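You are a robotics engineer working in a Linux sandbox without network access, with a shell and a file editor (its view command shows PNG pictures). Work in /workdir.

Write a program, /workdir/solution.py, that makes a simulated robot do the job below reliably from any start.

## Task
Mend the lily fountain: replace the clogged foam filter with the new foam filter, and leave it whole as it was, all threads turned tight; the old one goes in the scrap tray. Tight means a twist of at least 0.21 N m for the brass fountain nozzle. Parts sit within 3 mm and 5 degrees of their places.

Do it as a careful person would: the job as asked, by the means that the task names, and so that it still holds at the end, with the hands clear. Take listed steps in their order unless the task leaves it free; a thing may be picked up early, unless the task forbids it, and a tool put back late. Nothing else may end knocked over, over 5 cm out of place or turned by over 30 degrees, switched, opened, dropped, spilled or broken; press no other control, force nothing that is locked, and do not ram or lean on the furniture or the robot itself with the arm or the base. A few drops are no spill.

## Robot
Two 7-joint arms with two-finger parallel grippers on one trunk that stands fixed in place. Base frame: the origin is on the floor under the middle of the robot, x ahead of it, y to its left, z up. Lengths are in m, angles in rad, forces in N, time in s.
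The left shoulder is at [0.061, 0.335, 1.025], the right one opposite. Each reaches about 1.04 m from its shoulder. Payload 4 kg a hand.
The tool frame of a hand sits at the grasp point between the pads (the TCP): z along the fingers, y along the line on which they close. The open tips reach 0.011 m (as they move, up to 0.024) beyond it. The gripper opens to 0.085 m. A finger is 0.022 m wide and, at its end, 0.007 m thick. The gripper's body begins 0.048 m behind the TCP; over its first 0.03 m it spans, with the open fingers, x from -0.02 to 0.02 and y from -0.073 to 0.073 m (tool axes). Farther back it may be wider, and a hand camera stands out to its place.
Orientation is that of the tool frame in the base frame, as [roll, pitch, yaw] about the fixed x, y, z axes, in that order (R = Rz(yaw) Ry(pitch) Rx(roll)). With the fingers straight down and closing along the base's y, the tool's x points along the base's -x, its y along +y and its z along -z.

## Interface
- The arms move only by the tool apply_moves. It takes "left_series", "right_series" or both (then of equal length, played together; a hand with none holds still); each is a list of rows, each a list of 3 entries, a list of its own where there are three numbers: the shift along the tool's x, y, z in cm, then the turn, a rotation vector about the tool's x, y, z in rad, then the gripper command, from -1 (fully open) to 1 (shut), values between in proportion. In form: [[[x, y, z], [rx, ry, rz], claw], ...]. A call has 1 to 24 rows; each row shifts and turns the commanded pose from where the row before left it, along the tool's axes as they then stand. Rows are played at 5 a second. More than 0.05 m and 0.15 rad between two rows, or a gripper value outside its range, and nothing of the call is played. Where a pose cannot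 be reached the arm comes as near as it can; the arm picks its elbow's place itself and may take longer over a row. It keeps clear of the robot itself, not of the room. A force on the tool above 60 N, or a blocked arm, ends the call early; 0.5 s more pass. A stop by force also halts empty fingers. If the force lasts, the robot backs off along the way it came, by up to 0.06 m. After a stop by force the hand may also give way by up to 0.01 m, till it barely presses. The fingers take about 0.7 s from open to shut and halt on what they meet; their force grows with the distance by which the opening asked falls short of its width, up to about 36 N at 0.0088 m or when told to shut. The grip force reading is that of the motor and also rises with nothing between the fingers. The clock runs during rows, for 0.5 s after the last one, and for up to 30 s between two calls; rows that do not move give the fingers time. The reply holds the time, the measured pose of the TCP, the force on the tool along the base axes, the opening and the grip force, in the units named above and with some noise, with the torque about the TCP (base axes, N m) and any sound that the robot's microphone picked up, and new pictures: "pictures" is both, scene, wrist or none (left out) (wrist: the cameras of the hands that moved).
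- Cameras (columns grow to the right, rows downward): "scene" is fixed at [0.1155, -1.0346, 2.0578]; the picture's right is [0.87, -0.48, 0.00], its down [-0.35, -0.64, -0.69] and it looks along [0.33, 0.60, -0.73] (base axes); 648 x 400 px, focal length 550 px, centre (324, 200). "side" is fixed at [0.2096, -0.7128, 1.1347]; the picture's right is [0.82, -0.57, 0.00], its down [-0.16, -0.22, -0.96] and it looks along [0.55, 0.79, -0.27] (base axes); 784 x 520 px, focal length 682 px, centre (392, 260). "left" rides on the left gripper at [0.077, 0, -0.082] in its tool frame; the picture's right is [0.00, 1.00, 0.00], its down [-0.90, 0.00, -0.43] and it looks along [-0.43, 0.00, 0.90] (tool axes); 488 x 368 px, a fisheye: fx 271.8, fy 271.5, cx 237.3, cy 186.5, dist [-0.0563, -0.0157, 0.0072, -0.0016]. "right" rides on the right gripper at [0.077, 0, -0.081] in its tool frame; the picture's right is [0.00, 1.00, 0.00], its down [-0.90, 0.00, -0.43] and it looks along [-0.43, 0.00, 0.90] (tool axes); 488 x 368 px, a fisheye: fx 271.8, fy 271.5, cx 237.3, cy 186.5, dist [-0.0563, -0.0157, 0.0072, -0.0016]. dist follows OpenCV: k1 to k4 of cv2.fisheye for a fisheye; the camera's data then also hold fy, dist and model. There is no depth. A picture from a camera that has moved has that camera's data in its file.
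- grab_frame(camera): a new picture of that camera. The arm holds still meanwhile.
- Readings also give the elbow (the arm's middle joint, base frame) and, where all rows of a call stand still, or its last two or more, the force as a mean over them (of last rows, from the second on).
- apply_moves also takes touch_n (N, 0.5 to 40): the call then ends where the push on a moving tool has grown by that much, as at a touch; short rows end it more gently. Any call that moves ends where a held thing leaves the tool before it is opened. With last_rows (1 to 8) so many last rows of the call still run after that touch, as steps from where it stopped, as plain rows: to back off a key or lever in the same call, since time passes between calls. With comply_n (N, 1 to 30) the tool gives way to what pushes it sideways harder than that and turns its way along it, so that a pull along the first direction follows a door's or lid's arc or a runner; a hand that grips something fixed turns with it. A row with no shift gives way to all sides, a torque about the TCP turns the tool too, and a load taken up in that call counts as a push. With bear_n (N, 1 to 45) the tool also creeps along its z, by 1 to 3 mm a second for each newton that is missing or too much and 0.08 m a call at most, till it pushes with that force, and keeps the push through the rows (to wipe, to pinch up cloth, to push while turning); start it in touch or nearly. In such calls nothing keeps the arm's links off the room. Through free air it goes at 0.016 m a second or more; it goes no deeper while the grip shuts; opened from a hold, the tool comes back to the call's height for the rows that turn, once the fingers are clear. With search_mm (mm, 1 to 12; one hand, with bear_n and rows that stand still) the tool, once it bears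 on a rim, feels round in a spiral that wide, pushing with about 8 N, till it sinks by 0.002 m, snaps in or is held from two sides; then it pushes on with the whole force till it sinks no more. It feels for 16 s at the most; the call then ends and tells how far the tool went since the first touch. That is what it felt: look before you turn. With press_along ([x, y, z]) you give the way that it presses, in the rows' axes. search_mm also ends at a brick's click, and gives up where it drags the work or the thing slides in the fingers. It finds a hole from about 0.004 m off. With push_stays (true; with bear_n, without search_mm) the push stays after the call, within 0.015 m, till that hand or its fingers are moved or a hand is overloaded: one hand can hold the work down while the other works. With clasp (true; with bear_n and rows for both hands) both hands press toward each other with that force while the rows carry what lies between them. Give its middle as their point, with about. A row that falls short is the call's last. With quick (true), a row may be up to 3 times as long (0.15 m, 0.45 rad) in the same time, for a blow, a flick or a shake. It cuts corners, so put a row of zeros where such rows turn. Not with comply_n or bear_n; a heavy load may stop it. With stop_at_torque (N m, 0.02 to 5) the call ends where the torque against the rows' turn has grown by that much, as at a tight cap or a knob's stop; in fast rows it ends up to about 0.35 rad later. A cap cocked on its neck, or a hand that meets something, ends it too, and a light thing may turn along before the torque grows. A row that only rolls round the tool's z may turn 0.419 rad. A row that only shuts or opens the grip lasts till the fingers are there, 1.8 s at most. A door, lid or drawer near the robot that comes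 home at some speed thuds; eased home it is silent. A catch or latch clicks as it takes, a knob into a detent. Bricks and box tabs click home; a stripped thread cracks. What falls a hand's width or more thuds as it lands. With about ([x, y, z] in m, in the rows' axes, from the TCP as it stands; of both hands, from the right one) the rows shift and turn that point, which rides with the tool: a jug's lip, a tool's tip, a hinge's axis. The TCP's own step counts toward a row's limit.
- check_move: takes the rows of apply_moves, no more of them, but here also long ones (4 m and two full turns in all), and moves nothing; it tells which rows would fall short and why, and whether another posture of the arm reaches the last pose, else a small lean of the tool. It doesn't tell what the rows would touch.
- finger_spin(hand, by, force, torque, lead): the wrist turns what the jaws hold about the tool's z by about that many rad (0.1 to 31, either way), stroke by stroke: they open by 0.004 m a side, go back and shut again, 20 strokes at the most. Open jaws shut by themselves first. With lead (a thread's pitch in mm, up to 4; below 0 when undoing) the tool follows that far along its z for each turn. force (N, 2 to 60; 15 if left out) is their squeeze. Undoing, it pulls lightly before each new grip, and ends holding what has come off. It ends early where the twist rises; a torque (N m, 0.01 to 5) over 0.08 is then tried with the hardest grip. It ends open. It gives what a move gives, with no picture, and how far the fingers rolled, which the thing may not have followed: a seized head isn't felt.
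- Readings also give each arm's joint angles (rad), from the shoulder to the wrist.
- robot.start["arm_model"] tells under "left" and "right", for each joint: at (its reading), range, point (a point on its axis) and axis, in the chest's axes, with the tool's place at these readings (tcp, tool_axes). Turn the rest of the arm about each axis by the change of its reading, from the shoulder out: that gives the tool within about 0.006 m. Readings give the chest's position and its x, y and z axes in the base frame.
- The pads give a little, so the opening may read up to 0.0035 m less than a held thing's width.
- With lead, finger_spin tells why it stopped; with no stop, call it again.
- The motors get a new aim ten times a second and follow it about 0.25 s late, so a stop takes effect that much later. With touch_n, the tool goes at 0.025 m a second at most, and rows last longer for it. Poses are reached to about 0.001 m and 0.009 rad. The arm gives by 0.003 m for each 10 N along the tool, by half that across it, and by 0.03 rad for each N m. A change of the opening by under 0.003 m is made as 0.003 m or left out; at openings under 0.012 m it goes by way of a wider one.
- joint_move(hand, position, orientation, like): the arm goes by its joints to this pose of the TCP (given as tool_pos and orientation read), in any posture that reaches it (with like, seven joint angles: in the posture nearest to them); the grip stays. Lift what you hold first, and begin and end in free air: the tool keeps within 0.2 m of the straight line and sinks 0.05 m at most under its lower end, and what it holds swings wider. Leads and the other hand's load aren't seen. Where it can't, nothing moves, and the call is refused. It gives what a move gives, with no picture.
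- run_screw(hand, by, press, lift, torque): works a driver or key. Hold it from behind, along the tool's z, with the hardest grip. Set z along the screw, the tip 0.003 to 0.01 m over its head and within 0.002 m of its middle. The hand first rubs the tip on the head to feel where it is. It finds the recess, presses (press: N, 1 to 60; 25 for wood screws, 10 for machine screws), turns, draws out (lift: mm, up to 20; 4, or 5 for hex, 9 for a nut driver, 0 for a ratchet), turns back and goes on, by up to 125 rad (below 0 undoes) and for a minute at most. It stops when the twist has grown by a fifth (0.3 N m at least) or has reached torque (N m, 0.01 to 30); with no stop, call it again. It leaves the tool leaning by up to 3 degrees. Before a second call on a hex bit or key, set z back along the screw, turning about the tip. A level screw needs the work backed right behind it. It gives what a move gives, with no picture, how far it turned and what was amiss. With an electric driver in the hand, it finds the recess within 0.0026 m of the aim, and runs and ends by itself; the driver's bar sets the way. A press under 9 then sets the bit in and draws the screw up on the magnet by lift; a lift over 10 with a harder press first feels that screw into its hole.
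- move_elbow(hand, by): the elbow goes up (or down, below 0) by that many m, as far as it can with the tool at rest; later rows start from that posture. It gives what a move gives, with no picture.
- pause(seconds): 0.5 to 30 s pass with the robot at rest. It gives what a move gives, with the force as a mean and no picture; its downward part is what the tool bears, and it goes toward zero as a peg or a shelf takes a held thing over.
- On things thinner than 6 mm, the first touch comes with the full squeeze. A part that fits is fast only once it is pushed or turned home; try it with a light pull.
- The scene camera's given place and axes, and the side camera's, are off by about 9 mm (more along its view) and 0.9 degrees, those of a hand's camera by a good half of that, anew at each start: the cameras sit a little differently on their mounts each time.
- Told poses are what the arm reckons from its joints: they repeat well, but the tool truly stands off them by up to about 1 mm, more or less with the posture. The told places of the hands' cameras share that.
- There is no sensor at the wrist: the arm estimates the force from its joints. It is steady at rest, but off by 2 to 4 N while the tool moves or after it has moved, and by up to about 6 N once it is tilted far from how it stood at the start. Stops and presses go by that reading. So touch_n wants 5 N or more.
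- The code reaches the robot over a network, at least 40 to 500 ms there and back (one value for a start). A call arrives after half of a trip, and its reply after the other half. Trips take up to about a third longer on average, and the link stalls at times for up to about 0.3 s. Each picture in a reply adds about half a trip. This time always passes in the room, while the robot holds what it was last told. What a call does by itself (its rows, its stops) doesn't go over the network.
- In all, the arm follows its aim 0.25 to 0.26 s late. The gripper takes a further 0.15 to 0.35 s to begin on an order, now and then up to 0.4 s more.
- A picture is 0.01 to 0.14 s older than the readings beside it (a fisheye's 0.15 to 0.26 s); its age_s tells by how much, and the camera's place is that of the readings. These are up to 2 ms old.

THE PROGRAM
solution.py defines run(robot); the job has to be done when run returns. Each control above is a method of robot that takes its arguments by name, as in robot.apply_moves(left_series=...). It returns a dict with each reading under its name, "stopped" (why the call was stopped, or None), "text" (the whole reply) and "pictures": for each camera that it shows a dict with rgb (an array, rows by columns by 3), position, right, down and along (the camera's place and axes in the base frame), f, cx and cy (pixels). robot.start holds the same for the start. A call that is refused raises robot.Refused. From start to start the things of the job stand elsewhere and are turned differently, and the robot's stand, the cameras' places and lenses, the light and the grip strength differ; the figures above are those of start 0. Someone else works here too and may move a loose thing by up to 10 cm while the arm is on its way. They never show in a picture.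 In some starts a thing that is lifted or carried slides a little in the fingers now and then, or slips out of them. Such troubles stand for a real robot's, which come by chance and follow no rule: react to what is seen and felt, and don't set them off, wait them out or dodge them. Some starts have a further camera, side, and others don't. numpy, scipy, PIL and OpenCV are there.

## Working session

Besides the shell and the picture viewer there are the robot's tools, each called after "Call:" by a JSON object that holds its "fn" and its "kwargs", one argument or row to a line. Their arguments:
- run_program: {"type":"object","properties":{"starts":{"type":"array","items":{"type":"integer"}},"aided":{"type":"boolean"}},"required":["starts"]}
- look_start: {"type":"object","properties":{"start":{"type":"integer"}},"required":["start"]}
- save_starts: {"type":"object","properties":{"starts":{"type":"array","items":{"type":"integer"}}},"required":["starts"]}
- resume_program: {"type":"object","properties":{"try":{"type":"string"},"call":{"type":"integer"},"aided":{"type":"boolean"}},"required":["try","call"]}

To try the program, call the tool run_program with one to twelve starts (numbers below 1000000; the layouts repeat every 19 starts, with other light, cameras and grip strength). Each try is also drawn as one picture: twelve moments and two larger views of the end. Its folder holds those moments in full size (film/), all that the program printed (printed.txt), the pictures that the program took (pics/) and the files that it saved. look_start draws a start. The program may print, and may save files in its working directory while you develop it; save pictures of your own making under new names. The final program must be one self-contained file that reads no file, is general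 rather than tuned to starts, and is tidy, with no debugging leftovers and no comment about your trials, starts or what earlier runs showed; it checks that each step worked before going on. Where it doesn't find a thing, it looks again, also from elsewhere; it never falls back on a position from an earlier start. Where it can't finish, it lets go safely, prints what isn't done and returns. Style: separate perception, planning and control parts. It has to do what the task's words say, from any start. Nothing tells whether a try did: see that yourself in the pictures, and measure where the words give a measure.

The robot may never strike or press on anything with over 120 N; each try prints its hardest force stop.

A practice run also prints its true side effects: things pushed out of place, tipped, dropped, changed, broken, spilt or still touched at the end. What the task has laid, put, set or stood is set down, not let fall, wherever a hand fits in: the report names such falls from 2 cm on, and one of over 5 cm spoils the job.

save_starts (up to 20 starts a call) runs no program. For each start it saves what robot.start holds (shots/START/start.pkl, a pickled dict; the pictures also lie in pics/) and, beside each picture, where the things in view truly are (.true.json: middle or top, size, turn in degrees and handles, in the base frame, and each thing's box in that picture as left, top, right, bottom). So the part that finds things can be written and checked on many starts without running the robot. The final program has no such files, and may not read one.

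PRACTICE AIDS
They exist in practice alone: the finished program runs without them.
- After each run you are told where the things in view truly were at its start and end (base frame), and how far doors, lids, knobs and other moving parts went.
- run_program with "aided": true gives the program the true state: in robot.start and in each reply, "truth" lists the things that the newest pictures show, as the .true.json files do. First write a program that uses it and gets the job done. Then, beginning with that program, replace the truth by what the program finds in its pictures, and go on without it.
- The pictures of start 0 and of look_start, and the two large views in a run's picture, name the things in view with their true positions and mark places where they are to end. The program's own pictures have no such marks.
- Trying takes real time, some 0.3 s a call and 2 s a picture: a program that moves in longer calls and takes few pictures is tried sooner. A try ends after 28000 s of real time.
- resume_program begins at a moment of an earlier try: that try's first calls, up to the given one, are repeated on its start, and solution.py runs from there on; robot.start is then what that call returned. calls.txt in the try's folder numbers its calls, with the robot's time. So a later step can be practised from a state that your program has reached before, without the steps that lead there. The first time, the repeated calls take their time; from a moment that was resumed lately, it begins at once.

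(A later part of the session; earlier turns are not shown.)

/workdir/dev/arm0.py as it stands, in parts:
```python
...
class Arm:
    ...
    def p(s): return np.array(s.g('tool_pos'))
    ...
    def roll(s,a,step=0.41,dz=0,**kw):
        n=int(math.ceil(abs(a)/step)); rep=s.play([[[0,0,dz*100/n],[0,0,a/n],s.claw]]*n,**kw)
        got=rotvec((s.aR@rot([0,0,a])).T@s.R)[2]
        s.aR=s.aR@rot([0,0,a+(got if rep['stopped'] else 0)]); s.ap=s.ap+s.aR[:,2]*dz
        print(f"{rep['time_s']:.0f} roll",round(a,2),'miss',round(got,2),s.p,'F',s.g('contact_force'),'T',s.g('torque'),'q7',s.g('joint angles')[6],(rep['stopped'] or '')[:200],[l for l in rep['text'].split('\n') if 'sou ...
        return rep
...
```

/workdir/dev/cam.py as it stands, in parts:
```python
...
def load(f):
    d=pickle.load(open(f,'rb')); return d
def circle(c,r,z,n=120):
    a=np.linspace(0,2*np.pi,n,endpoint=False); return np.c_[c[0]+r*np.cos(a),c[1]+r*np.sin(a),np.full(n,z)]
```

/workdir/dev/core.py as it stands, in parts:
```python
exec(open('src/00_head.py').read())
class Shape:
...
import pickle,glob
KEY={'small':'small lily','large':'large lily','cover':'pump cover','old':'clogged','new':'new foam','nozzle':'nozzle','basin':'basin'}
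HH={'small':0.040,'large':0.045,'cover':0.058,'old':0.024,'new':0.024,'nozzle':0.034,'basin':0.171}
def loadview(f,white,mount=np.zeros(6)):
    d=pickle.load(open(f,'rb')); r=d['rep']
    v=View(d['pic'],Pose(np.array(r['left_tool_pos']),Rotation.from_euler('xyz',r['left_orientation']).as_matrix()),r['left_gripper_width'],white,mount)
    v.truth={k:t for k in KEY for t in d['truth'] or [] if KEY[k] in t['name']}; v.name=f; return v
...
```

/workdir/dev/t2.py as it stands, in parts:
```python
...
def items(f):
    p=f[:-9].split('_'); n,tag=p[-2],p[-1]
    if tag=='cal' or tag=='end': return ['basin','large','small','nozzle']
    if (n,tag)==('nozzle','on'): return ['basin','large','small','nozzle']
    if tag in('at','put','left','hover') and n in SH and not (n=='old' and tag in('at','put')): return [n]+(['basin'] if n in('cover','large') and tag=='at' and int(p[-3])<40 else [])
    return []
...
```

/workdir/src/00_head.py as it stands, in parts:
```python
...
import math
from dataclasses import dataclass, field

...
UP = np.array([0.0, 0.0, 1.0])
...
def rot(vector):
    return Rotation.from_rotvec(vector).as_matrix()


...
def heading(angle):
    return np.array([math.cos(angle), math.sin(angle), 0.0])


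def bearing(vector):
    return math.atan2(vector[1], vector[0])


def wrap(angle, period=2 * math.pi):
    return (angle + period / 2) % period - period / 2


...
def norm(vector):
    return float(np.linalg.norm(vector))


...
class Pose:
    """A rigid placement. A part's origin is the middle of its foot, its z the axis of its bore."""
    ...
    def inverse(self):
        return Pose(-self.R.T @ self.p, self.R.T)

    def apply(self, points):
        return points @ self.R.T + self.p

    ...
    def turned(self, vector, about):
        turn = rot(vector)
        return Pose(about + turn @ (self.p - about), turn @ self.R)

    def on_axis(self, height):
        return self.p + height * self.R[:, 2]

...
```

View /tmp/a.png

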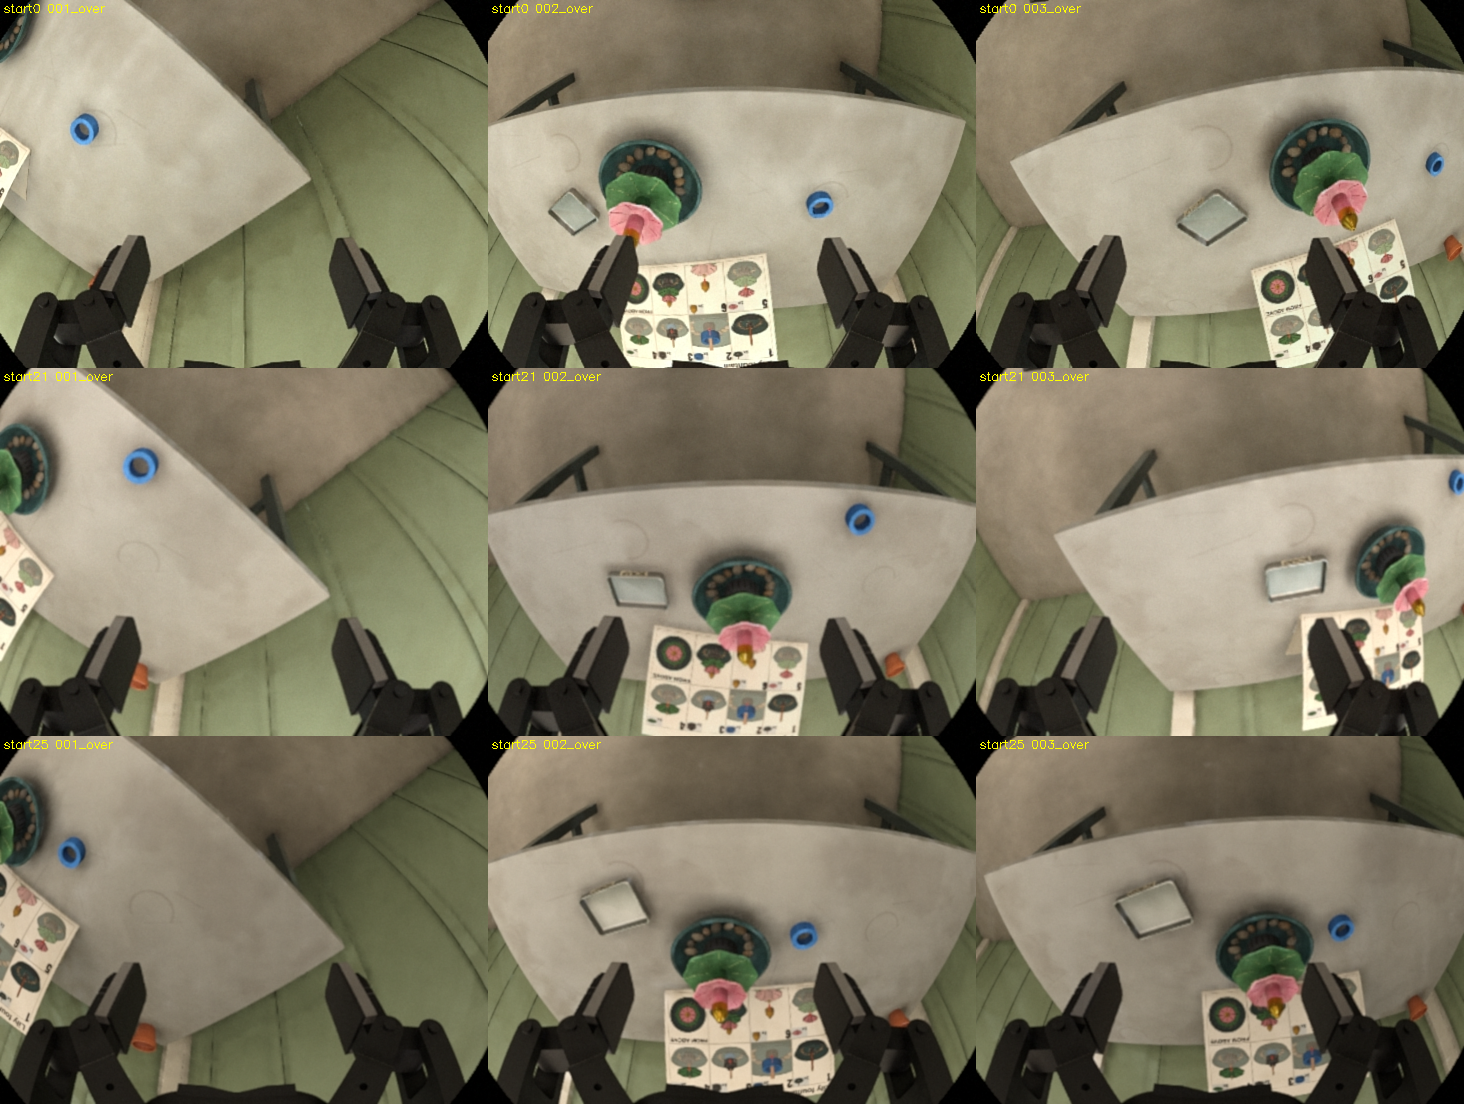

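```bash
cd /workdir; python3 - <<'E'
import pickle,glob,numpy as np
for r in sorted(glob.glob('runs/011*')):
    for f in sorted(glob.glob(r+'/snap*'))[0::2]:
        d=pickle.load(open(f,'rb')); p=d['rep']
        print(f[5:26],p['left_tool_pos'],p['left_orientation'],p['left_joint angles'],p['right_tool_pos'],(p['stopped'] or '')[:100], p['chest position'])
d=pickle.load(open('shots/0/start.pkl','rb'))
print(d['arm_model']['left'])
E
cut -c1-200 runs/011_start25/calls.txt
```

```text
011_start0/snap_001_o [0.4248, 0.4503, 1.1006] [3.141, 0.197, -2.33] [-0.403, 0.054, -0.178, 1.648, 0.122, 1.278, 2.531] [0.3303, -0.3989, 1.1193]  [0.0, -0.0001, 1.0249]
011_start0/snap_003_o [0.4262, -0.1795, 1.1011] [-3.14, 0.201, 2.894] [0.833, 0.759, -0.586, 0.661, 0.564, 1.672, 2.229] [0.3303, -0.399, 1.1193]  [0.0, -0.0001, 1.0249]
011_start21/snap_001_ [0.4245, 0.4506, 1.1001] [-3.138, 0.197, -2.335] [-1.384, 0.396, -1.595, 1.63, 0.565, 1.422, 2.087] [0.3302, -0.3999, 1.1199]  [-0.0001, -0.0, 1.0249]
011_start21/snap_003_ [0.4253, -0.1799, 1.0994] [3.136, 0.192, 2.89] [0.744, 0.857, -1.047, 0.639, 0.93, 1.784, 2.121] [0.3301, -0.3995, 1.1201]  [-0.0001, 0.0001, 1.0249]
011_start25/snap_001_ [0.4246, 0.4503, 1.1002] [-3.14, 0.201, -2.339] [1.733, -0.6, 1.257, 1.686, 0.761, 1.59, 1.862] [0.3303, -0.4003, 1.1199]  [-0.0, -0.0001, 1.0248]
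011_start25/snap_003_ [0.4257, 0.0241, 1.1007] [-3.14, 0.196, 3.042] [3.065, -0.614, 1.651, 1.405, 0.799, 1.593, 1.918] [0.3302, -0.4004, 1.12]  [-0.0, -0.0001, 1.0248]
011_start28/snap_001_ [0.4257, 0.4496, 1.0997] [-3.14, 0.199, -2.339] [-0.525, 0.059, -0.309, 1.648, 0.133, 1.272, 2.527] [0.3293, -0.4001, 1.1201]  [-0.0, -0.0001, 1.0249]
011_start28/snap_003_ [0.425, -0.1795, 1.0998] [3.138, 0.197, 2.89] [0.815, 0.773, -0.66, 0.66, 0.618, 1.688, 2.21] [0.3293, -0.4001, 1.1201]  [-0.0, -0.0001, 1.0249]
011_start32/snap_001_ [0.4247, 0.4504, 1.0996] [-3.138, 0.197, -2.333] [-1.384, 0.372, -1.562, 1.63, 0.538, 1.405, 2.114] [0.3295, -0.4002, 1.1191]  [0.0001, -0.0002, 1.0248]
011_start32/snap_003_ [0.4257, -0.1798, 1.1001] [-3.14, 0.201, 2.895] [0.738, 0.845, -1.031, 0.658, 0.915, 1.765, 2.112] [0.3293, -0.4004, 1.1192]  [0.0001, -0.0002, 1.0248]
011_start35/snap_001_ [0.4256, 0.4502, 1.0997] [-3.136, 0.197, -2.337] [-0.934, 0.089, -0.756, 1.639, 0.18, 1.276, 2.484] [0.3302, -0.4004, 1.1199]  [0.0001, -0.0, 1.0248]
011_start35/snap_003_ [0.4257, -0.179, 1.1004] [-3.14, 0.202, 2.892] [0.761, 0.806, -0.873, 0.667, 0.782, 1.721, 2.152] [0.3302, -0.4004, 1.1199]  [0.0002, -0.0, 1.0248]
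011_start36/snap_001_ [0.4247, 0.4506, 1.1001] [-3.141, 0.193, -2.336] [-0.326, 0.052, -0.094, 1.651, 0.115, 1.278, 2.545] [0.3299, -0.3997, 1.1194]  [-0.0001, -0.0001, 1.0246]
011_start36/snap_003_ [0.4243, -0.179, 1.099] [-3.141, 0.197, 2.888] [0.841, 0.749, -0.539, 0.675, 0.522, 1.658, 2.241] [0.3298, -0.3998, 1.1195]  [-0.0001, -0.0001, 1.0246]
011_start37/snap_001_ [0.4251, 0.4498, 1.0999] [-3.138, 0.201, -2.332] [1.011, 0.489, 1.881, 1.688, -0.483, 1.41, -3.06] [0.3301, -0.3997, 1.1195]  [-0.0001, -0.0001, 1.0248]
011_start37/snap_003_ [0.4258, -0.0784, 1.1001] [-3.14, 0.202, 2.96] [1.457, 1.101, 2.143, 1.136, -1.325, 2.049, -3.058] [0.3301, -0.3998, 1.1195]  [-0.0001, -0.0001, 1.0248]
{'at': [0.122, 0.34854, -0.54542, 1.37549, 0.17925, 1.4666, 2.48203], 'range': [[-3.05433, 3.05433], [-2.19911, 2.19911], [-3.05433, 3.05433], [0.03491, 2.53073], [-3.05433, 3.05433], [-2.04204, 2.04204], [-3.05433, 3.05433]], 'point': [[0.06, 0.33, -0.1284], [0.0607, 0.3353, 0.0], [0.1327, 0.3329, 0.1977], [0.2003, 0.3191, 0.3966], [0.3604, 0.1872, 0.376], [0.4436, 0.1225, 0.365], [0.4435, 0.1224, 0.1976]], 'axis': [[0.0, 0.0, -1.0], [0.1217, 0.9926, 0.0], [0.339, -0.0416, 0.9399], [0.588, 0.7892, -0.1772], [0.7862, -0.6091, -0.104], [0.6125, 0.7905, 0.0002], [0.0001, 0.0002, -1.0]], 'slides': [False, False, False, False, False, False, False], 'tcp': [0.4435, 0.1224, 0.0555], 'tool_axes': [[-1.0, -0.0005, -0.0001], [-0.0005, 1.0, 0.0002], [0.0001, 0.0002, -1.0]]}
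1 4.4 s apply_moves
2 6.6 s apply_moves
3 7.1 s grab_frame
4 10.2 s apply_moves
5 10.8 s grab_frame
6 12.1 s apply_moves
7 12.6 s grab_frame
```

```bash
cd /workdir; cat > dev/reach.py <<'E'
import pickle,re,math,numpy as np
exec(open('src/00_head.py').read())
d=pickle.load(open('runs/011_start0/reach.pkl','rb')); S=np.array([0.061,0.335,1.025])
rows=[]
for p,rel,tilt,dist,r in d:
    az=bearing(p-S)+rel; z=math.sin(tilt)*heading(az)-math.cos(tilt)*UP; W=p-0.31*z; n=(W-S)/norm(W-S); dd=norm(W-S)
    c=np.clip((0.4208**2+dd**2-0.3143**2)/(2*0.4208*dd),-1,1); up=UP-n*n[2]; up/=norm(up)
    E=S+0.4208*(c*n+math.sqrt(1-c*c)*up); f=(W-E)/norm(W-E); q6=math.acos(f@z)
    t=r['text']; m=re.search(r'\(row \d+: (joint [\d, ]+|the arm would meet \w+ \w+)',t)
    rows.append((tilt,rel,dd,q6,'' if 'every' in t else m.group(1).replace('joint ','j').strip() if m else t[:40]))
for tl in sorted({r[0] for r in rows}):
    print('tilt',tl,' '.join(f"{r[1]:.1f}/{r[2]*100:.0f}/{r[3]:.1f}{'!'+r[4] if r[4] else ''}" for r in sorted(x for x in rows if x[0]==tl)))
E
python3 dev/reach.py
```

```text
tilt -0.85 -1.2/66/1.6!j6, 7 -1.2/54/1.3!j6, 7 -1.1/50/1.2 -1.1/69/1.7!j6, 7 -1.0/69/1.8!j6, 7 -1.0/67/1.7!j6, 7 -0.3/62/1.7 -0.1/74/2.4!j6, 7 0.2/60/1.6 0.7/68/1.8 0.7/72/2.0!j6 1.0/70/1.8 1.0/75/2.1!j6 1.3/73/1.8 1.4/49/1.2 1.4/70/1.7 1.4/63/1.4 1.4/74/1.9!j4 1.8/66/1.3 1.9/57/1.0 2.1/68/1.1 2.6/50/0.6 3.0/50/0.4 3.8/53/0.7 3.8/61/0.7 4.2/46/0.9 4.4/57/1.1 4.5/46/1.0 5.1/52/1.3
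tilt -0.4 -1.0/55/1.1!j6, 7 -0.6/61/1.3 -0.6/49/1.0 -0.6/57/1.2 -0.3/53/1.1 -0.1/61/1.3 0.0/62/1.4 0.0/48/1.0 0.2/61/1.3 0.5/74/2.0!j6 0.5/74/2.0!j6 0.6/60/1.3 0.7/55/1.1 0.8/72/1.7 1.1/64/1.3 1.1/70/1.5 1.2/60/1.1 1.3/69/1.4 1.4/60/1.1 1.4/64/1.2 1.5/67/1.2 1.6/62/1.1 1.7/66/1.1 1.8/58/0.9 1.8/69/1.2 1.9/53/0.8 2.7/51/0.4 2.8/64/0.7 3.0/69/0.8 3.0/59/0.5 3.1/37/0.1 3.2/63/0.6 3.5/54/0.4 4.2/74/1.5!j4 4.4/39/0.5 5.8/52/1.1 5.8/64/1.4 6.0/66/1.5
tilt 0.0 -1.2/68/1.2!j7 -1.1/51/0.7!j6, 7 -1.1/60/0.9!j6, 7 -1.0/75/1.6!j7 -1.0/67/1.2!j7 -0.6/56/0.8 -0.6/56/0.8 -0.5/72/1.4!j7 -0.5/39/0.5 0.0/61/1.0 0.4/76/1.6!j4 0.4/63/1.0 0.6/73/1.5!j4 0.6/44/0.6 0.9/52/0.7 1.0/71/1.4 1.2/52/0.7 1.2/71/1.4 1.3/43/0.5 1.3/52/0.7 1.4/61/1.0 1.4/69/1.3 1.4/51/0.7 1.4/76/1.6!j4 1.6/47/0.6 1.6/58/0.9 1.6/54/0.8 1.9/74/1.6!j4 2.1/42/0.5 2.2/50/0.7 3.3/70/1.3 4.8/68/1.2 6.0/76/1.6!j4 6.2/48/0.6
tilt 0.4 -1.1/46/0.6!j7 -1.0/70/1.1!j7 -0.9/33/0.4 -0.5/68/0.8!j7 -0.5/68/0.8!j7 -0.5/49/0.4 -0.4/70/0.9!j7 -0.2/66/0.7 -0.2/62/0.6 -0.0/55/0.4 0.0/66/0.7 0.1/53/0.3 0.5/69/0.9 0.7/55/0.5 0.7/38/0.3 0.7/60/0.7 0.8/52/0.6 0.8/68/0.9 0.9/50/0.6 1.1/64/0.9 1.1/38/0.5 1.1/49/0.6 1.2/70/1.2 1.6/75/1.7!j4 1.8/54/1.0 1.8/60/1.1 1.8/53/1.0 1.9/74/1.8!j4 1.9/59/1.1 1.9/60/1.1 2.0/64/1.3 2.0/71/1.6 4.6/74/1.7!j4, 6 4.6/70/1.4 4.7/64/1.1 5.2/61/0.9 5.3/58/0.8 5.4/41/0.4 6.1/58/0.5 6.1/75/1.2!j4 6.1/53/0.3 6.2/59/0.5
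tilt 0.75 -1.2/53/0.9!j7 -1.1/41/0.8!j7 -1.1/46/0.8!j7 -1.1/59/0.9!j7 -1.0/45/0.8!j7 -1.0/47/0.8!j7 -0.9/66/0.9!j7 -0.9/50/0.7!j7 -0.8/73/1.1!j7 -0.8/46/0.7!j7 -0.8/36/0.7 -0.8/68/0.8!j7 -0.7/66/0.8!j7 -0.7/26/0.8 -0.7/49/0.6!j7 -0.7/49/0.6!j7 -0.7/56/0.6!j7 -0.7/54/0.6!j7 -0.6/47/0.6 -0.6/52/0.5 -0.6/54/0.5!j7 -0.6/42/0.6 -0.5/41/0.6 -0.4/48/0.4 -0.4/72/0.7!j7 -0.4/28/0.8 -0.3/61/0.3 -0.3/41/0.5 -0.3/63/0.3 -0.3/63/0.3 -0.3/57/0.2 -0.2/57/0.2 -0.2/59/0.2 -0.2/40/0.5 -0.2/26/0.9 -0.1/18/1.3!j4 -0.1/56/0.1 -0.1/46/0.3 0.1/53/0.2 0.1/69/0.4 0.1/62/0.1 0.1/53/0.2 0.1/21/1.2!j4 0.2/62/0.2 0.2/61/0.2 0.2/52/0.2 0.2/36/0.6 0.3/40/0.5 0.3/65/0.4 0.3/44/0.4 0.4/60/0.4 0.4/64/0.4 0.4/60/0.4 0.4/36/0.6 0.5/64/0.5 0.5/42/0.6 0.6/28/0.8 0.6/39/0.6 0.6/58/0.6 0.7/57/0.6 0.7/36/0.7 0.8/54/0.6 0.8/69/0.9 0.9/32/0.7 0.9/53/0.7 0.9/44/0.7 1.0/62/0.9 1.0/38/0.8 1.0/43/0.8 1.0/37/0.8 1.0/72/1.2 1.0/63/1.0 1.1/63/1.0 1.2/50/0.9 1.2/65/1.1 1.2/51/0.9 1.3/60/1.1 1.3/56/1.0 1.3/73/1.4 1.3/45/0.9 1.3/60/1.1 1.3/66/1.2 1.5/60/1.2 1.5/62/1.2 1.5/75/1.7!j4 1.5/73/1.6 1.5/48/1.0 1.5/69/1.4 1.6/69/1.4 1.6/73/1.6 1.7/58/1.2 1.7/72/1.6!the arm would meet the other 1.7/69/1.5 1.9/47/1.1 2.0/60/1.4 2.0/55/1.3 2.1/72/1.8 2.2/74/2.1!j6 2.3/73/2.0!j6 2.7/62/1.6 2.7/68/1.8 2.8/75/2.2!j6 2.9/76/2.3!j6 3.1/70/1.9!j6 3.4/59/1.5 3.8/73/2.2!j6 3.9/68/1.7 4.0/62/1.5 4.1/69/1.7!j6 4.2/49/1.2 4.7/51/1.1 4.9/67/1.3!j6 5.0/64/1.1!j6 5.2/46/0.8 5.4/48/0.7 5.6/26/0.8 5.8/58/0.5!j6 5.8/38/0.6 5.9/70/0.6!j4, 6 6.1/47/0.3 6.1/54/0.2!j6 6.2/14/1.7!j4 6.2/48/0.3 6.2/49/0.2 6.3/64/0.2!j6
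```

```bash
cd /workdir; for r in 009_start3 009_start7 009_start10 009_start13 008_start1; do echo == $r; awk '/T new/{f=1} f{print} /T pump/{if(f&&n++>0)exit}' runs/$r/log.txt | grep -A14 -m1 settle | sed 's/ q \[[^]]*\]//' | grep -v "^\['" | cut -c1-190 | head -9; done; tail -22 runs/009_start3/log.txt | sed 's/ q \[[^]]*\]//' | cut -c1-200 | head -14
```

```text
== 009_start3
  settle 0 [-0.   0.  -0.9]
206 insert l [0.707  0.1344 0.777 ] err [ 1.5  0.3 17.5] 0.2 F [-0.6, -0.7, 2.2] w 0.0547 7.2 stopped in row 7 (left hand): the held thing left the tool; the commanded pose is now the measur
   T new foam filter [0.712, 0.135, 0.783] -76.0 7 in tool [ 5. -0. 11.]
SEARCH 0.013499999999999956
   T new foam filter [0.711, 0.135, 0.768] -76.0 0 in tool [ 5.  0. 11.]
210 insert l [0.7071 0.1344 0.777 ] err [ 0.  -0.1  2.4] 0.1 F [-0.7, -0.1, 5.9] w 0.0556 13.7 
212 grip 0.07 w 0.07 f 0.1 F [0.5, -1.1, 2.2] T [0.33, 0.25, 0.05] 
   T new foam filter [0.711, 0.135, 0.768] -76.0 0 in tool [ 5.  0. 11.]
214 go l [0.7071 0.1344 0.955 ] err [-0.1  0.6  1.1] 0.0 F [-0.5, 0.3, 1.1] w 0.07 0.0 
== 009_start7
  settle 3 [-0.5 -0.5 -0.7]
205 insert l [0.577  0.1635 0.777 ] err [ 0.9 -0.3 12.6] 0.4 F [-0.7, 0.5, 1.3] w 0.0543 5.6 stopped in row 8 (left hand): the held thing left the tool; the commanded pose is now the measure
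   T new foam filter [0.581, 0.164, 0.775] -60.0 2 in tool [ 8.  0. 13.]
SEARCH 0.008599999999999941
   T new foam filter [0.58, 0.163, 0.768] -68.0 0 in tool [7. 0. 8.]
224 insert l [0.5795 0.1625 0.777 ] err [0.  0.  1.4] 0.2 F [-2.7, 4.0, 12.4] w 0.054 10.4 
225 grip 0.07 w 0.0707 f 0.0 F [-0.7, 0.1, 0.5] T [0.11, -0.18, 0.06] 
   T new foam filter [0.58, 0.163, 0.768] -68.0 0 in tool [7. 0. 8.]
227 go l [0.5795 0.1625 0.955 ] err [-0.6 -0.9 -5. ] 0.8 F [0.1, -0.1, 0.8] w 0.0707 0.1 
== 009_start10
  settle 2 [-0.5  0.2 -2.1]
233 insert l [0.6501 0.1703 0.777 ] err [ 1.5 -0.5  2. ] 0.2 F [1.1, 1.6, 0.8] w 0.0558 13.2 stopped in row 10 (left hand): the force on the tool changed by as much as was asked; the command
   T new foam filter [0.656, 0.17, 0.768] 105.0 0 in tool [ 4. -1. 11.]
235 grip 0.07 w 0.07 f 0.1 F [1.2, 1.4, 0.6] T [-0.35, 0.34, -0.03] 
   T new foam filter [0.656, 0.17, 0.768] 105.0 0 in tool [ 4. -1. 11.]
237 go l [0.6501 0.1703 0.955 ] err [ 0.9 -0.2  0. ] 0.3 F [1.1, 0.8, -1.6] w 0.07 0.1 
238 grip 0.054 w 0.0541 f 0.1 F [1.1, 0.9, -1.4] T [-0.19, 0.11, -0.22] 
239 go l [0.6501 0.1703 0.955 ] err [ 1.  -0.2 -0.2] 0.3 F [1.1, 1.0, -1.5] w 0.0541 0.0 
242 go l [0.7454 0.3679 0.955 ] err [ 0.2 -0.9 -0.4] 0.4 F [1.3, 3.1, 0.0] w 0.0541 0.1 
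== 009_start13
  settle 0 [ 0.1 -0.1 -0.3]
186 insert l [0.595  0.1684 0.777 ] err [0.7 0.1 1.4] 0.4 F [3.8, 2.1, 1.1] w 0.054 6.9 stopped in row 10 (left hand): the force on the tool changed by as much as was asked; the commanded po
   T new foam filter [0.598, 0.169, 0.768] -66.0 0 in tool [5. 0. 9.]
187 grip 0.07 w 0.0708 f 0.1 F [3.2, 1.6, 0.0] T [-0.27, 0.48, 0.09] 
   T new foam filter [0.598, 0.169, 0.768] -66.0 0 in tool [5. 0. 9.]
189 go l [0.595  0.1684 0.955 ] err [ 1.8 -0.5  0.4] 0.1 F [2.6, 1.2, -0.7] w 0.0708 0.0 
190 grip 0.054 w 0.0537 f 0.0 F [3.0, 1.0, -0.7] T [-0.3, 0.41, 0.0] 
191 go l [0.595  0.1684 0.955 ] err [ 1.7  0.  -0.1] 0.3 F [3.1, 1.0, -0.8] w 0.0537 0.0 
192 go l [0.6156 0.3364 0.955 ] err [ 1.9  0.5 -0.2] 0.4 F [2.6, 0.5, 0.9] w 0.0537 0.1 
== 008_start1
   T small lily dish [0.712, 0.135, 0.879] -60.0 0 in tool [-1. -0. 44.]
   T brass fountain nozzle [0.712, 0.135, 0.916] 124.0 0 in tool [-0.  0.  7.]
391 grip 0.036 w 0.0364 f 0.0 F [0.0, 0.0, -0.3] T [-0.07, -0.25, 0.16] 
392 roll -0.6 miss -0.01 [0.7119 0.1347 0.9219] F [-0.6, 0.7, -1.5] T [-0.19, -0.2, 0.21] q7 -0.291  []
393 grip 0.0 w 0.0275 f 38.2 F [-1.8, 2.0, -0.9] T [-0.15, -0.15, 0.29] 
395 roll 0.3 miss -0.01 [0.7119 0.1354 0.9227] F [-1.6, 0.4, -0.9] T [-0.09, -0.33, 0.41] q7 -0.012  []
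   T small lily dish [0.712, 0.135, 0.879] -60.0 0 in tool [-0.  0. 44.]
   T brass fountain nozzle [0.712, 0.135, 0.916] 121.0 0 in tool [0. 0. 7.]
396 grip 0.06 w 0.06 f 0.0 F [-1.2, -0.4, -1.3] T [0.04, -0.31, 0.1] 
397 go l [0.7109 0.1357 0.9346] err [ 0.8 -0.5 -0.1] 0.3 F [-0.3, -0.4, -1.5] w 0.06 0.1 
399 go l [0.626  0.1614 0.94  ] err [ 0.3 -0.5 -0.2] 0.5 F [-0.4, -0.5, -2.0] w 0.06 0.0 
400 go l [0.626  0.1614 1.    ] err [ 0.7 -0.1 -0.4] 0.4 F [0.5, 0.4, -1.5] w 0.06 0.1 
   T fountain basin [0.712, 0.135, 0.826] -60.0 0 in tool [ 85.  16. 175.]
   T new foam filter [0.711, 0.135, 0.768] -76.0 0 in tool [ 84.  16. 233.]awk: fatal: cannot open file `runs/008_start1/log.txt' for reading: No such file or directory
```

```bash
cd /workdir; cat > src/01_models.py <<'E'

# ------------------------------------------------------------------------------------- models

class Shape:
    """A round body made of convex pieces, each given by its rings.

    A ring is (radius, height) in mm; a third figure is the depth of the eight lobes of a rim.
    """
    STEPS = 64

    def __init__(self, colour, *pieces):
        angles = np.linspace(0, 2 * math.pi, self.STEPS, endpoint=False)

        def ring(radius, height, lobes=0.0):
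            radii = radius + lobes * np.cos(8 * angles)
            return np.c_[radii * np.cos(angles), radii * np.sin(angles), np.full(self.STEPS, height)] / 1000

        self.colour = colour
        self.pieces = [np.vstack([ring(*r) for r in piece]) for piece in pieces]
        self.points = np.vstack(self.pieces)
        self.height = self.points[:, 2].max()
        self.radius = np.hypot(*self.points[:, :2].T).max()
        self.lobed = any(len(r) > 2 for piece in pieces for r in piece)


@dataclass(frozen=True, eq=False)
class Part:
    name: str
    shape: Shape
    seat: float            # height of its foot over the table when it sits on the fountain
    hold: float            # height on its axis at which the pads take it
    width: float           # its diameter there
    squeeze: float         # the opening asked for to hold it
    tilt: float = 0.75     # the hand leans this much, so that the pipe passes in front of its body
    depth: float = 0.0073  # how far beyond the TCP the pads hold it
    soft: bool = False

    @property
    def opening(self):
        return self.width + (0.014 if self.soft else 0.022)


BASIN = Shape("teal", [(78, 0), (87.6, 15), (94.6, 30), (101.1, 43.1), (100.3, 45)])
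OLD = Part("clogged filter", Shape("brown", [(28, 0), (28, 24)]), 0.016, 0.0197, 0.056, 0.048, soft=True)
NEW = Part("new filter", Shape("blue", [(28, 0), (28, 24)]), 0.016, 0.0197, 0.056, 0.047, soft=True)
COVER = Part("pump cover", Shape("black", [(35.2, 0), (35.2, 35), (34.9, 35.8)], [(15.9, 36), (15.9, 57.6)]),
             0.016, 0.0567, 0.032, 0.020)
LARGE = Part("large dish", Shape("green", [(22, 0), (68, 18.9, 2.4), (66.1, 20.8, 2.4)], [(13.9, 10), (13.9, 44.6)]),
             0.074, 0.0386, 0.028, 0.015)
SMALL = Part("small dish", Shape("pink", [(23, 0), (23, 6)], [(23, 6), (46, 19.1, 1.5), (44.2, 20.9, 1.5)],
                                 [(14, 10), (14, 39.9)]), 0.119, 0.0346, 0.028, 0.015)
NOZZLE = Part("nozzle", Shape("brass", [(13.4, 0), (13.5, 16.7), (10.2, 22), (6.8, 28), (3.3, 34)]),
              0.159, 0.0095, 0.027, 0.0, tilt=0.0, depth=0.015)
FOUND = (OLD, COVER, LARGE, SMALL, NOZZLE)    # on the pipe from the bottom up
MENDED = (NEW, COVER, LARGE, SMALL, NOZZLE)

PIPE_TOP, PIPE_RADIUS = 0.171, 0.005
CORE_TOP, CORE_RADIUS = 0.045, 0.017          # the pump's core, which the filter surrounds
BASIN_FLOOR = 0.008
THREAD_PITCH = 0.00125
TRAY = (0.13, 0.10, 0.022)
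TRAY_FLOOR = 0.004

SHOULDER = np.array([0.061, 0.335, 1.025])    # of the left arm, which does the work
UPPER_ARM, FOREARM, WRIST_TO_TCP = 0.4208, 0.3143, 0.31
FULL_OPENING = 0.085
HAND_BODY = np.array([                        # boxes in the tool frame: palm, wrist and camera
    [(-0.022, -0.042, -0.13), (0.022, 0.042, -0.048)],
    [(-0.055, -0.040, -0.115), (0.045, 0.040, -0.077)],
    [(-0.045, -0.045, -0.21), (0.082, 0.045, -0.133)],
    [(0.040, -0.022, -0.133), (0.080, 0.022, -0.085)],
    [(0.075, -0.022, -0.102), (0.097, 0.022, -0.078)]])


def finger_boxes(width):
    """Boxes in the tool frame that hold the pads and their links at this opening."""
    half, tip = width / 2, 0.024 - 0.013 * (width / FULL_OPENING) ** 2
    one_side = ((0.011, half, half + 0.008, tip - 0.038, tip),
                (0.011, half, half + 0.018, tip - 0.045, tip - 0.022),
                (0.014, half + 0.002, half + 0.031, tip - 0.060, tip - 0.038),
                (0.020, 0.012, max(0.062, half + 0.031), -0.09, tip - 0.055))
    return np.array([[(-x, side * y0, z0), (x, side * y1, z1)] for side in (-1, 1) for x, y0, y1, z0, z1 in one_side])


@dataclass(frozen=True)
class Hand:
    """A pose of the hand whose fingers close along a level line.

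    The fingers point straight down at tilt 0 and lean toward the azimuth as the tilt grows; the
    camera is then underneath. The azimuth isn't wrapped, so it also tells how the wrist is wound.
    """
    p: np.ndarray
    azimuth: float
    tilt: float

    @cached_property
    def pose(self):
        return Pose(self.p, rot(self.azimuth * UP) @ rot([0, -self.tilt, 0]) @ np.diag([-1.0, 1.0, -1.0]))

    def moved(self, shift):
        return replace(self, p=self.p + shift)

    def toward(self, other, share):
        return Hand(self.p + share * (other.p - self.p), self.azimuth + share * (other.azimuth - self.azimuth),
                    self.tilt + share * (other.tilt - self.tilt))


def outward(point):
    """The azimuth from the shoulder to a point."""
    return bearing(point - SHOULDER)

E
sed -i 's/^from dataclasses import dataclass, field/from dataclasses import dataclass, field, replace\nfrom functools import cached_property, lru_cache/' src/00_head.py
cat > src/02_perception.py <<'E'

# --------------------------------------------------------------------------------- perception

def ramp(x, zero, one):
    return np.clip((x - zero) / (one - zero), 0, 1)


# How well a pixel fits each colour, from log(red / green), log(blue / green) and its brightness.
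COLOURS = {
    "blue": lambda a, b, v: ramp(a, -0.2, -0.35) * ramp(b, 0.2, 0.33),
    "teal": lambda a, b, v: ramp(a, -0.1, -0.22) * ramp(abs(b - 0.02), 0.2, 0.13),
    "green": lambda a, b, v: ramp(a, -0.17, -0.3) * ramp(b, -0.12, -0.22),
    "pink": lambda a, b, v: ramp(a, 0.15, 0.3) * ramp(b, -0.08, 0.0),
    "brass": lambda a, b, v: ramp(b, -0.35, -0.6) * ramp(a, 0.0, 0.1) * ramp(v, 0.08, 0.14),
    "brown": lambda a, b, v: ramp(abs(a - 0.1), 0.16, 0.09) * ramp(abs(b + 0.52), 0.26, 0.17),
    "black": lambda a, b, v: ramp(np.hypot(a, b + 0.03), 0.22, 0.13) * ramp(v, 0.7, 0.2),
}


def table_white(rgb):
    """The colour of the pale surface that fills most of a picture from above."""
    pixels = rgb[40:230, 60:430].reshape(-1, 3).astype(float)
    bright = pixels.mean(1) > np.percentile(pixels.mean(1), 40)
    return np.median(pixels[bright & (np.ptp(pixels, axis=1) < 0.4 * pixels.max(1))], axis=0)


def sample(image, uv):
    return cv2.remap(image, uv[..., 0].astype("f4"), uv[..., 1].astype("f4"), cv2.INTER_LINEAR,
                     borderMode=cv2.BORDER_REPLICATE)


class View:
    """A picture of the hand's fisheye camera. The mount is the error of its told place and axes."""

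    def __init__(self, picture, tool, opening, white, mount):
        self.lens, self.tool, self.opening = picture, tool, opening
        left, _, right = np.linalg.svd(np.array([picture["right"], picture["down"], picture["along"]]).T)
        self.told = Pose(np.array(picture["position"]), left @ right)
        self.image = (cv2.GaussianBlur(picture["rgb"].astype("f4"), (0, 0), 0.7) + 2) / (white + 2).astype("f4")
        log = np.log(self.image)
        self.chroma = (log[..., 0] - log[..., 1], log[..., 2] - log[..., 1], self.image.max(2))
        self.maps = {}
        self.remount(mount)

    def camera(self, mount):
        return self.told @ Pose(mount[:3], rot(mount[3:6]))

    def remount(self, mount):
        self.pose = self.camera(mount)
        rows, columns = np.indices(self.image.shape[:2])
        self.hidden = np.hypot(columns - self.lens["cx"], rows - self.lens["cy"]) > 0.96 * self.lens["f"]
        for box in finger_boxes(self.opening):
            self.hide(self.tool.apply(np.array(list(itertools.product(*box.T)))))

    def hide(self, points):
        """Leaves out what lies behind the convex hull of these points."""
        mask = np.zeros(self.hidden.shape, "u1")
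        cv2.fillConvexPoly(mask, cv2.convexHull(np.round(self.project(points)).astype("i4")), 1)
        self.hidden |= cv2.dilate(mask, np.ones((9, 9), "u1")) > 0

    def colour(self, name):
        if name not in self.maps:
            self.maps[name] = COLOURS[name](*self.chroma).astype("f4")
        return self.maps[name]

    def distorted(self, angle):
        return angle * np.polyval([*self.lens["dist"][::-1], 1], np.minimum(angle, 1.3) ** 2)

    def pixels(self, points):
        """Projects points given in the camera's frame."""
        radius = np.hypot(points[..., 0], points[..., 1]) + 1e-12
        scale = self.distorted(np.arctan2(radius, points[..., 2])) / radius
        return np.stack([self.lens["cx"] + self.lens["f"] * scale * points[..., 0],
                         self.lens["cy"] + self.lens["fy"] * scale * points[..., 1]], -1)

    def project(self, points):
        return self.pixels(self.pose.inverse().apply(points))

    def sees(self, uv):
        height, width = self.hidden.shape
        u, v = np.round(uv).astype(int).reshape(-1, 2).T
        seen = (u >= 3) & (u < width - 3) & (v >= 3) & (v < height - 3)
        seen[seen] = ~self.hidden[v[seen], u[seen]]
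        return seen.reshape(uv.shape[:-1])

    def ray(self, u, v):
        x, y = (u - self.lens["cx"]) / self.lens["f"], (v - self.lens["cy"]) / self.lens["fy"]
        angles = np.linspace(0, 1.3, 261)
        angle = np.interp(math.hypot(x, y), self.distorted(angles), angles)
        return self.pose.R @ (math.sin(angle) * heading(math.atan2(y, x)) + math.cos(angle) * UP)

    def patches(self, colour, most=4):
        """The rays through the largest patches of a colour."""
        mask = ((self.colour(colour) > 0.5) & ~self.hidden).astype("u1")
        _, _, stats, middles = cv2.connectedComponentsWithStats(cv2.morphologyEx(mask, cv2.MORPH_OPEN, np.ones((3, 3))))
        order = 1 + np.argsort(-stats[1:, cv2.CC_STAT_AREA])
        return [self.ray(*middles[i]) for i in order[:most] if stats[i, cv2.CC_STAT_AREA] >= 20]


def outline(view, shape, placed):
    """Points along the visible outline of a shape placed in the camera's frame.

    Returns them in the shape's frame, as pixels, and their outward normals in the picture.
    """
    loops = []
    for piece in shape.pieces:
        uv = view.pixels(placed.apply(piece))
        hull = cv2.convexHull(uv.astype("f4"), returnPoints=False)[:, 0]
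        hull = np.r_[hull, hull[0]]
        arc = np.r_[0, np.cumsum(np.linalg.norm(np.diff(uv[hull], axis=0), axis=1))]
        along = np.linspace(0, arc[-1], int(np.clip(arc[-1] / 3, 16, 220)), endpoint=False)
        k = np.searchsorted(arc, along, side="right") - 1
        share = ((along - arc[k]) / np.maximum(arc[k + 1] - arc[k], 1e-9))[:, None]
        points = piece[hull[k]] * (1 - share) + piece[hull[k + 1]] * share
        edge = view.pixels(placed.apply(points))
        tangent = np.roll(edge, -1, 0) - np.roll(edge, 1, 0)
        normals = np.c_[tangent[:, 1], -tangent[:, 0]] / (np.linalg.norm(tangent, axis=1)[:, None] + 1e-12)
        on_surface = abs(wrap(hull[k + 1] - hull[k], Shape.STEPS)) <= 2    # no chord from lobe to lobe
        loops.append((points, edge, normals, on_surface))
    kept = []
    for points, edge, normals, keep in loops:
        keep = keep & view.sees(edge)
        for _, other, other_normals, _ in loops:
            if other is not edge:
                keep &= (edge @ other_normals.T - (other * other_normals).sum(1)).max(1) > 1.0
        kept.append((points[keep], edge[keep], normals[keep]))
    return [np.vstack(column) for column in zip(*kept)]


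def find_edges(view, colour, uv, normals, span):
    """How many pixels out along each normal the colour ends, and whether it does so within the span."""
    if not len(uv):
        return np.zeros(0), np.zeros(0, bool)
    step = 0.5
    offsets = np.arange(-span - 4, span + 4 + step, step)
    lines = uv[:, None] + offsets[None, :, None] * normals[:, None]
    profile = ndimage.gaussian_filter1d(sample(view.image, lines), 1.2, axis=1)
    slope = np.linalg.norm(np.gradient(profile, axis=1), axis=2)
    fits = ndimage.uniform_filter1d(sample(view.colour(colour), lines), 5, axis=1)
    contrast = np.roll(fits, 5, 1) - np.roll(fits, -5, 1)
    peak = (slope >= np.roll(slope, 1, 1)) & (slope > np.roll(slope, -1, 1))
    usable = peak & (abs(offsets) <= span) & (contrast > 0.3) & view.sees(lines)
    score = usable * np.sqrt(slope) * contrast * np.exp(-0.5 * (offsets / span) ** 2)
    rows, best = np.arange(len(uv)), np.clip(score.argmax(1), 1, len(offsets) - 2)
    before, at, after = slope[rows, best - 1], slope[rows, best], slope[rows, best + 1]
    between = np.clip(0.5 * (before - after) / np.minimum(before - 2 * at + after, -1e-9), -1, 1)
    return offsets[best] + step * between, score[rows, best] > 0


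def refine(layout, sigma, spans):
    """Fits parameters so that the outlines meet the edges in the pictures, from coarse to fine.

    layout(x) lists (view, shape, its pose in the camera's frame); sigma is how far each parameter
    is expected to stray from 0. Returns the parameters and the share of the outlines that fits.
    """
    sigma = np.array(sigma, float)
    x = np.zeros(len(sigma))
    for span in spans:
        matches, total = [], 0
        for view, shape, placed in layout(x):
            points, uv, normals = outline(view, shape, placed)
            offsets, found = find_edges(view, shape.colour, uv, normals, span)
            matches.append((points[found], (uv + offsets[:, None] * normals)[found], normals[found]))
            total += len(points)

        def misses(x):
            return np.concatenate([((view.pixels(placed.apply(points)) - edges) * normals).sum(1)
                                   for (view, _, placed), (points, edges, normals) in zip(layout(x), matches)])

        for _ in range(3):
            miss = misses(x)
            slopes = np.array([(misses(x + step) - miss) / 1e-3 for step in np.diag(sigma * 1e-3)])
            weighted = slopes / (1 + (miss / max(0.6, span / 5)) ** 2)
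            x = x - sigma * np.linalg.solve(weighted @ slopes.T + np.eye(len(x)), weighted @ miss + x / sigma)
    return x, (abs(misses(x)) < 1.5).sum() / max(total, 20)


def fit(views, shape, guess, shift, lean=0.0, axes=np.eye(3), spans=(14, 8, 4, 3)):
    """The pose of a shape near a guess, and the share of its outline that fits.

    shift and lean are the expected errors along the three axes and about them.
    """
    sigma = np.r_[np.broadcast_to(shift, 3), np.broadcast_to(lean, 3), 0.1 * shape.lobed]
    free = np.flatnonzero(sigma)

    def pose(x):
        full = np.zeros(7)
        full[free] = x
        spun = Pose(guess.p, guess.R @ rot(full[6] * UP))
        return spun.turned(axes @ full[3:6], guess.on_axis(shape.height / 2)).moved(axes @ full[:3])

    def layout(x):
        placed = pose(x)
        return [(view, shape, view.pose.inverse() @ placed) for view in views]

    x, support = refine(layout, sigma[free], spans)
    return pose(x), support


def fit_lobes(views, shape, guess, shift, lean=0.0):
    """As fit, for a dish whose turn about its axis isn't known yet."""
    guesses = [Pose(guess.p, guess.R @ rot(k * math.pi / 16 * UP)) for k in range(-2, 2)] if shape.lobed else [guess]
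    return max((fit(views, shape, g, shift, lean) for g in guesses), key=lambda result: result[1])


def crossings(views, colour):
    """Points where the rays to patches of a colour in two views meet."""
    points = []
    for first, second in itertools.combinations(views, 2):
        for a, b in itertools.product(first.patches(colour), second.patches(colour)):
            s, t = np.linalg.lstsq(np.c_[a, -b], second.pose.p - first.pose.p, rcond=None)[0]
            p, q = first.pose.p + s * a, second.pose.p + t * b
            if a @ b < 0.995 and min(s, t) > 0.05 and norm(p - q) < 0.025:
                points.append((p + q) / 2)
    return points


def find_fountain(views):
    """Roughly where the middle of the whole fountain's foot is, or None."""
    def layout(foot):
        return [(view, shape, view.pose.inverse() @ Pose(foot + seat * UP)) for view in views
                for shape, seat in ((BASIN, 0.0), (LARGE.shape, LARGE.seat), (SMALL.shape, SMALL.seat))]

    best, best_support = None, 0.2
    for point in crossings(views, SMALL.shape.colour)[:12]:
        guess = point - (SMALL.seat + 0.02) * UP
        shift, support = refine(lambda x: layout(guess + x), [0.02] * 3, (12, 8, 4))
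        if support > best_support:
            best, best_support = guess + shift, support
    return best


def calibrate(views, mount, foot, poses):
    """Fits the camera's mount and the fountain's place together, from views of the whole fountain.

    Returns the mount, the foot, the poses of the given parts and the share of the outlines that fits.
    """
    def placed(x):
        return {part: Pose(foot + x[6:9] + part.seat * UP, pose.R @ rot(turn * part.shape.lobed * UP))
                for (part, pose), turn in zip(poses.items(), x[9:])}

    def layout(x):
        things = [(BASIN, Pose(foot + x[6:9]))] + [(part.shape, pose) for part, pose in placed(x).items()]
        cameras = [view.camera(mount + x[:6]).inverse() for view in views]
        return [(view, shape, camera @ pose) for view, camera in zip(views, cameras) for shape, pose in things]

    x, support = refine(layout, [0.005] * 3 + [0.01] * 3 + [0.01] * 3 + [0.1] * len(poses), (16, 10, 6, 4, 3))
    return mount + x[:6], foot + x[6:9], placed(x), support

E
cat > dev/lib.py <<'E'
import pickle,glob,time,sys
for _f in sorted(glob.glob('/workdir/src/0[0-3]*.py')): exec(compile(open(_f).read(),_f,'exec'))
KEY={SMALL:'small lily',LARGE:'large lily',COVER:'pump cover',OLD:'clogged',NEW:'new foam',NOZZLE:'nozzle','basin':'basin','tray':'scrap'}
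BY={'small':SMALL,'large':LARGE,'cover':COVER,'old':OLD,'new':NEW,'nozzle':NOZZLE}
def loadview(f,white=None,mount=np.zeros(6)):
    d=pickle.load(open(f,'rb')); r=d['rep']
    if white is None: white=table_white(d['pic']['rgb'])
    v=View(d['pic'],Pose(np.array(r['left_tool_pos']),Rotation.from_euler('xyz',r['left_orientation']).as_matrix()),r['left_gripper_width'],white,mount)
    v.truth={k:t for k in KEY for t in d['truth'] or [] if KEY[k] in t['name']}; v.name=f; v.white=white; return v
def tpose(v,k):
    t=v.truth[k]; return Pose(np.array(t['centre'])-(0.171 if k=='basin' else k.shape.height)/2*UP,rot(UP*math.radians(t['yaw'])))
def draw(v,items,s=2):
    im=cv2.resize((255*np.clip(v.image/1.3,0,1)**0.75).astype('u1'),None,fx=s,fy=s,interpolation=cv2.INTER_CUBIC)
    for shape,pose in items:
        pts,uv,n=outline(v,shape,v.pose.inverse()@pose); off,ok=find_edges(v,shape.colour,uv,n,3)
        for e,o in zip(uv,ok&(abs(off)<1.5)):
            cv2.circle(im,tuple(np.round((e+0.5)*s-0.5).astype(int).tolist()),1,(255,255,0) if o else (255,0,0),-1)
    cv2.putText(im,v.name.split('/')[-2][4:]+' '+v.name.split('snap_')[-1][:-4],(3,12),0,0.45,(255,255,0),1)
    return im
def show(ims,cols,out='/tmp/a.png'):
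    ims=list(ims)
    while len(ims)%cols: ims.append(ims[0]*0)
    cv2.imwrite(out,np.vstack([np.hstack(ims[i:i+cols]) for i in range(0,len(ims),cols)])[...,::-1])
RUNS=sorted(glob.glob('/workdir/runs/008*')+glob.glob('/workdir/runs/009*'))
np.set_printoptions(precision=1,suppress=True,linewidth=200)
E
cat > dev/t4.py <<'E'
exec(open('/workdir/dev/lib.py').read())
for r in sorted(glob.glob('runs/011*')):
    fs=sorted(glob.glob(r+'/snap*')); w=loadview(fs[1]).white; vs=[loadview(f,w) for f in fs]; t=time.time()
    foot=find_fountain(vs); print(r,len(crossings(vs,'pink')),None if foot is None else (foot-tpose(vs[1],'basin').p)*1000,'%.1f'%(time.time()-t))
E
python3 dev/t4.py
```

```text
runs/011_start0 3 [ 3.9 -0.5 -1.3] 0.1
runs/011_start21 3 [-6.2 -3.2  9.7] 0.1
runs/011_start25 7 [-4.9 -5.1 -6.7] 0.2
runs/011_start28 3 [ 1.3  2.  -5.7] 0.1
runs/011_start32 8 [-2.  -3.6  6.1] 0.2
runs/011_start35 12 [-5.3  3.   0.9] 0.3
runs/011_start36 12 [-4.6 -8.4  6.1] 0.3
runs/011_start37 18 [-7.2 -7.   4.2] 0.3
```

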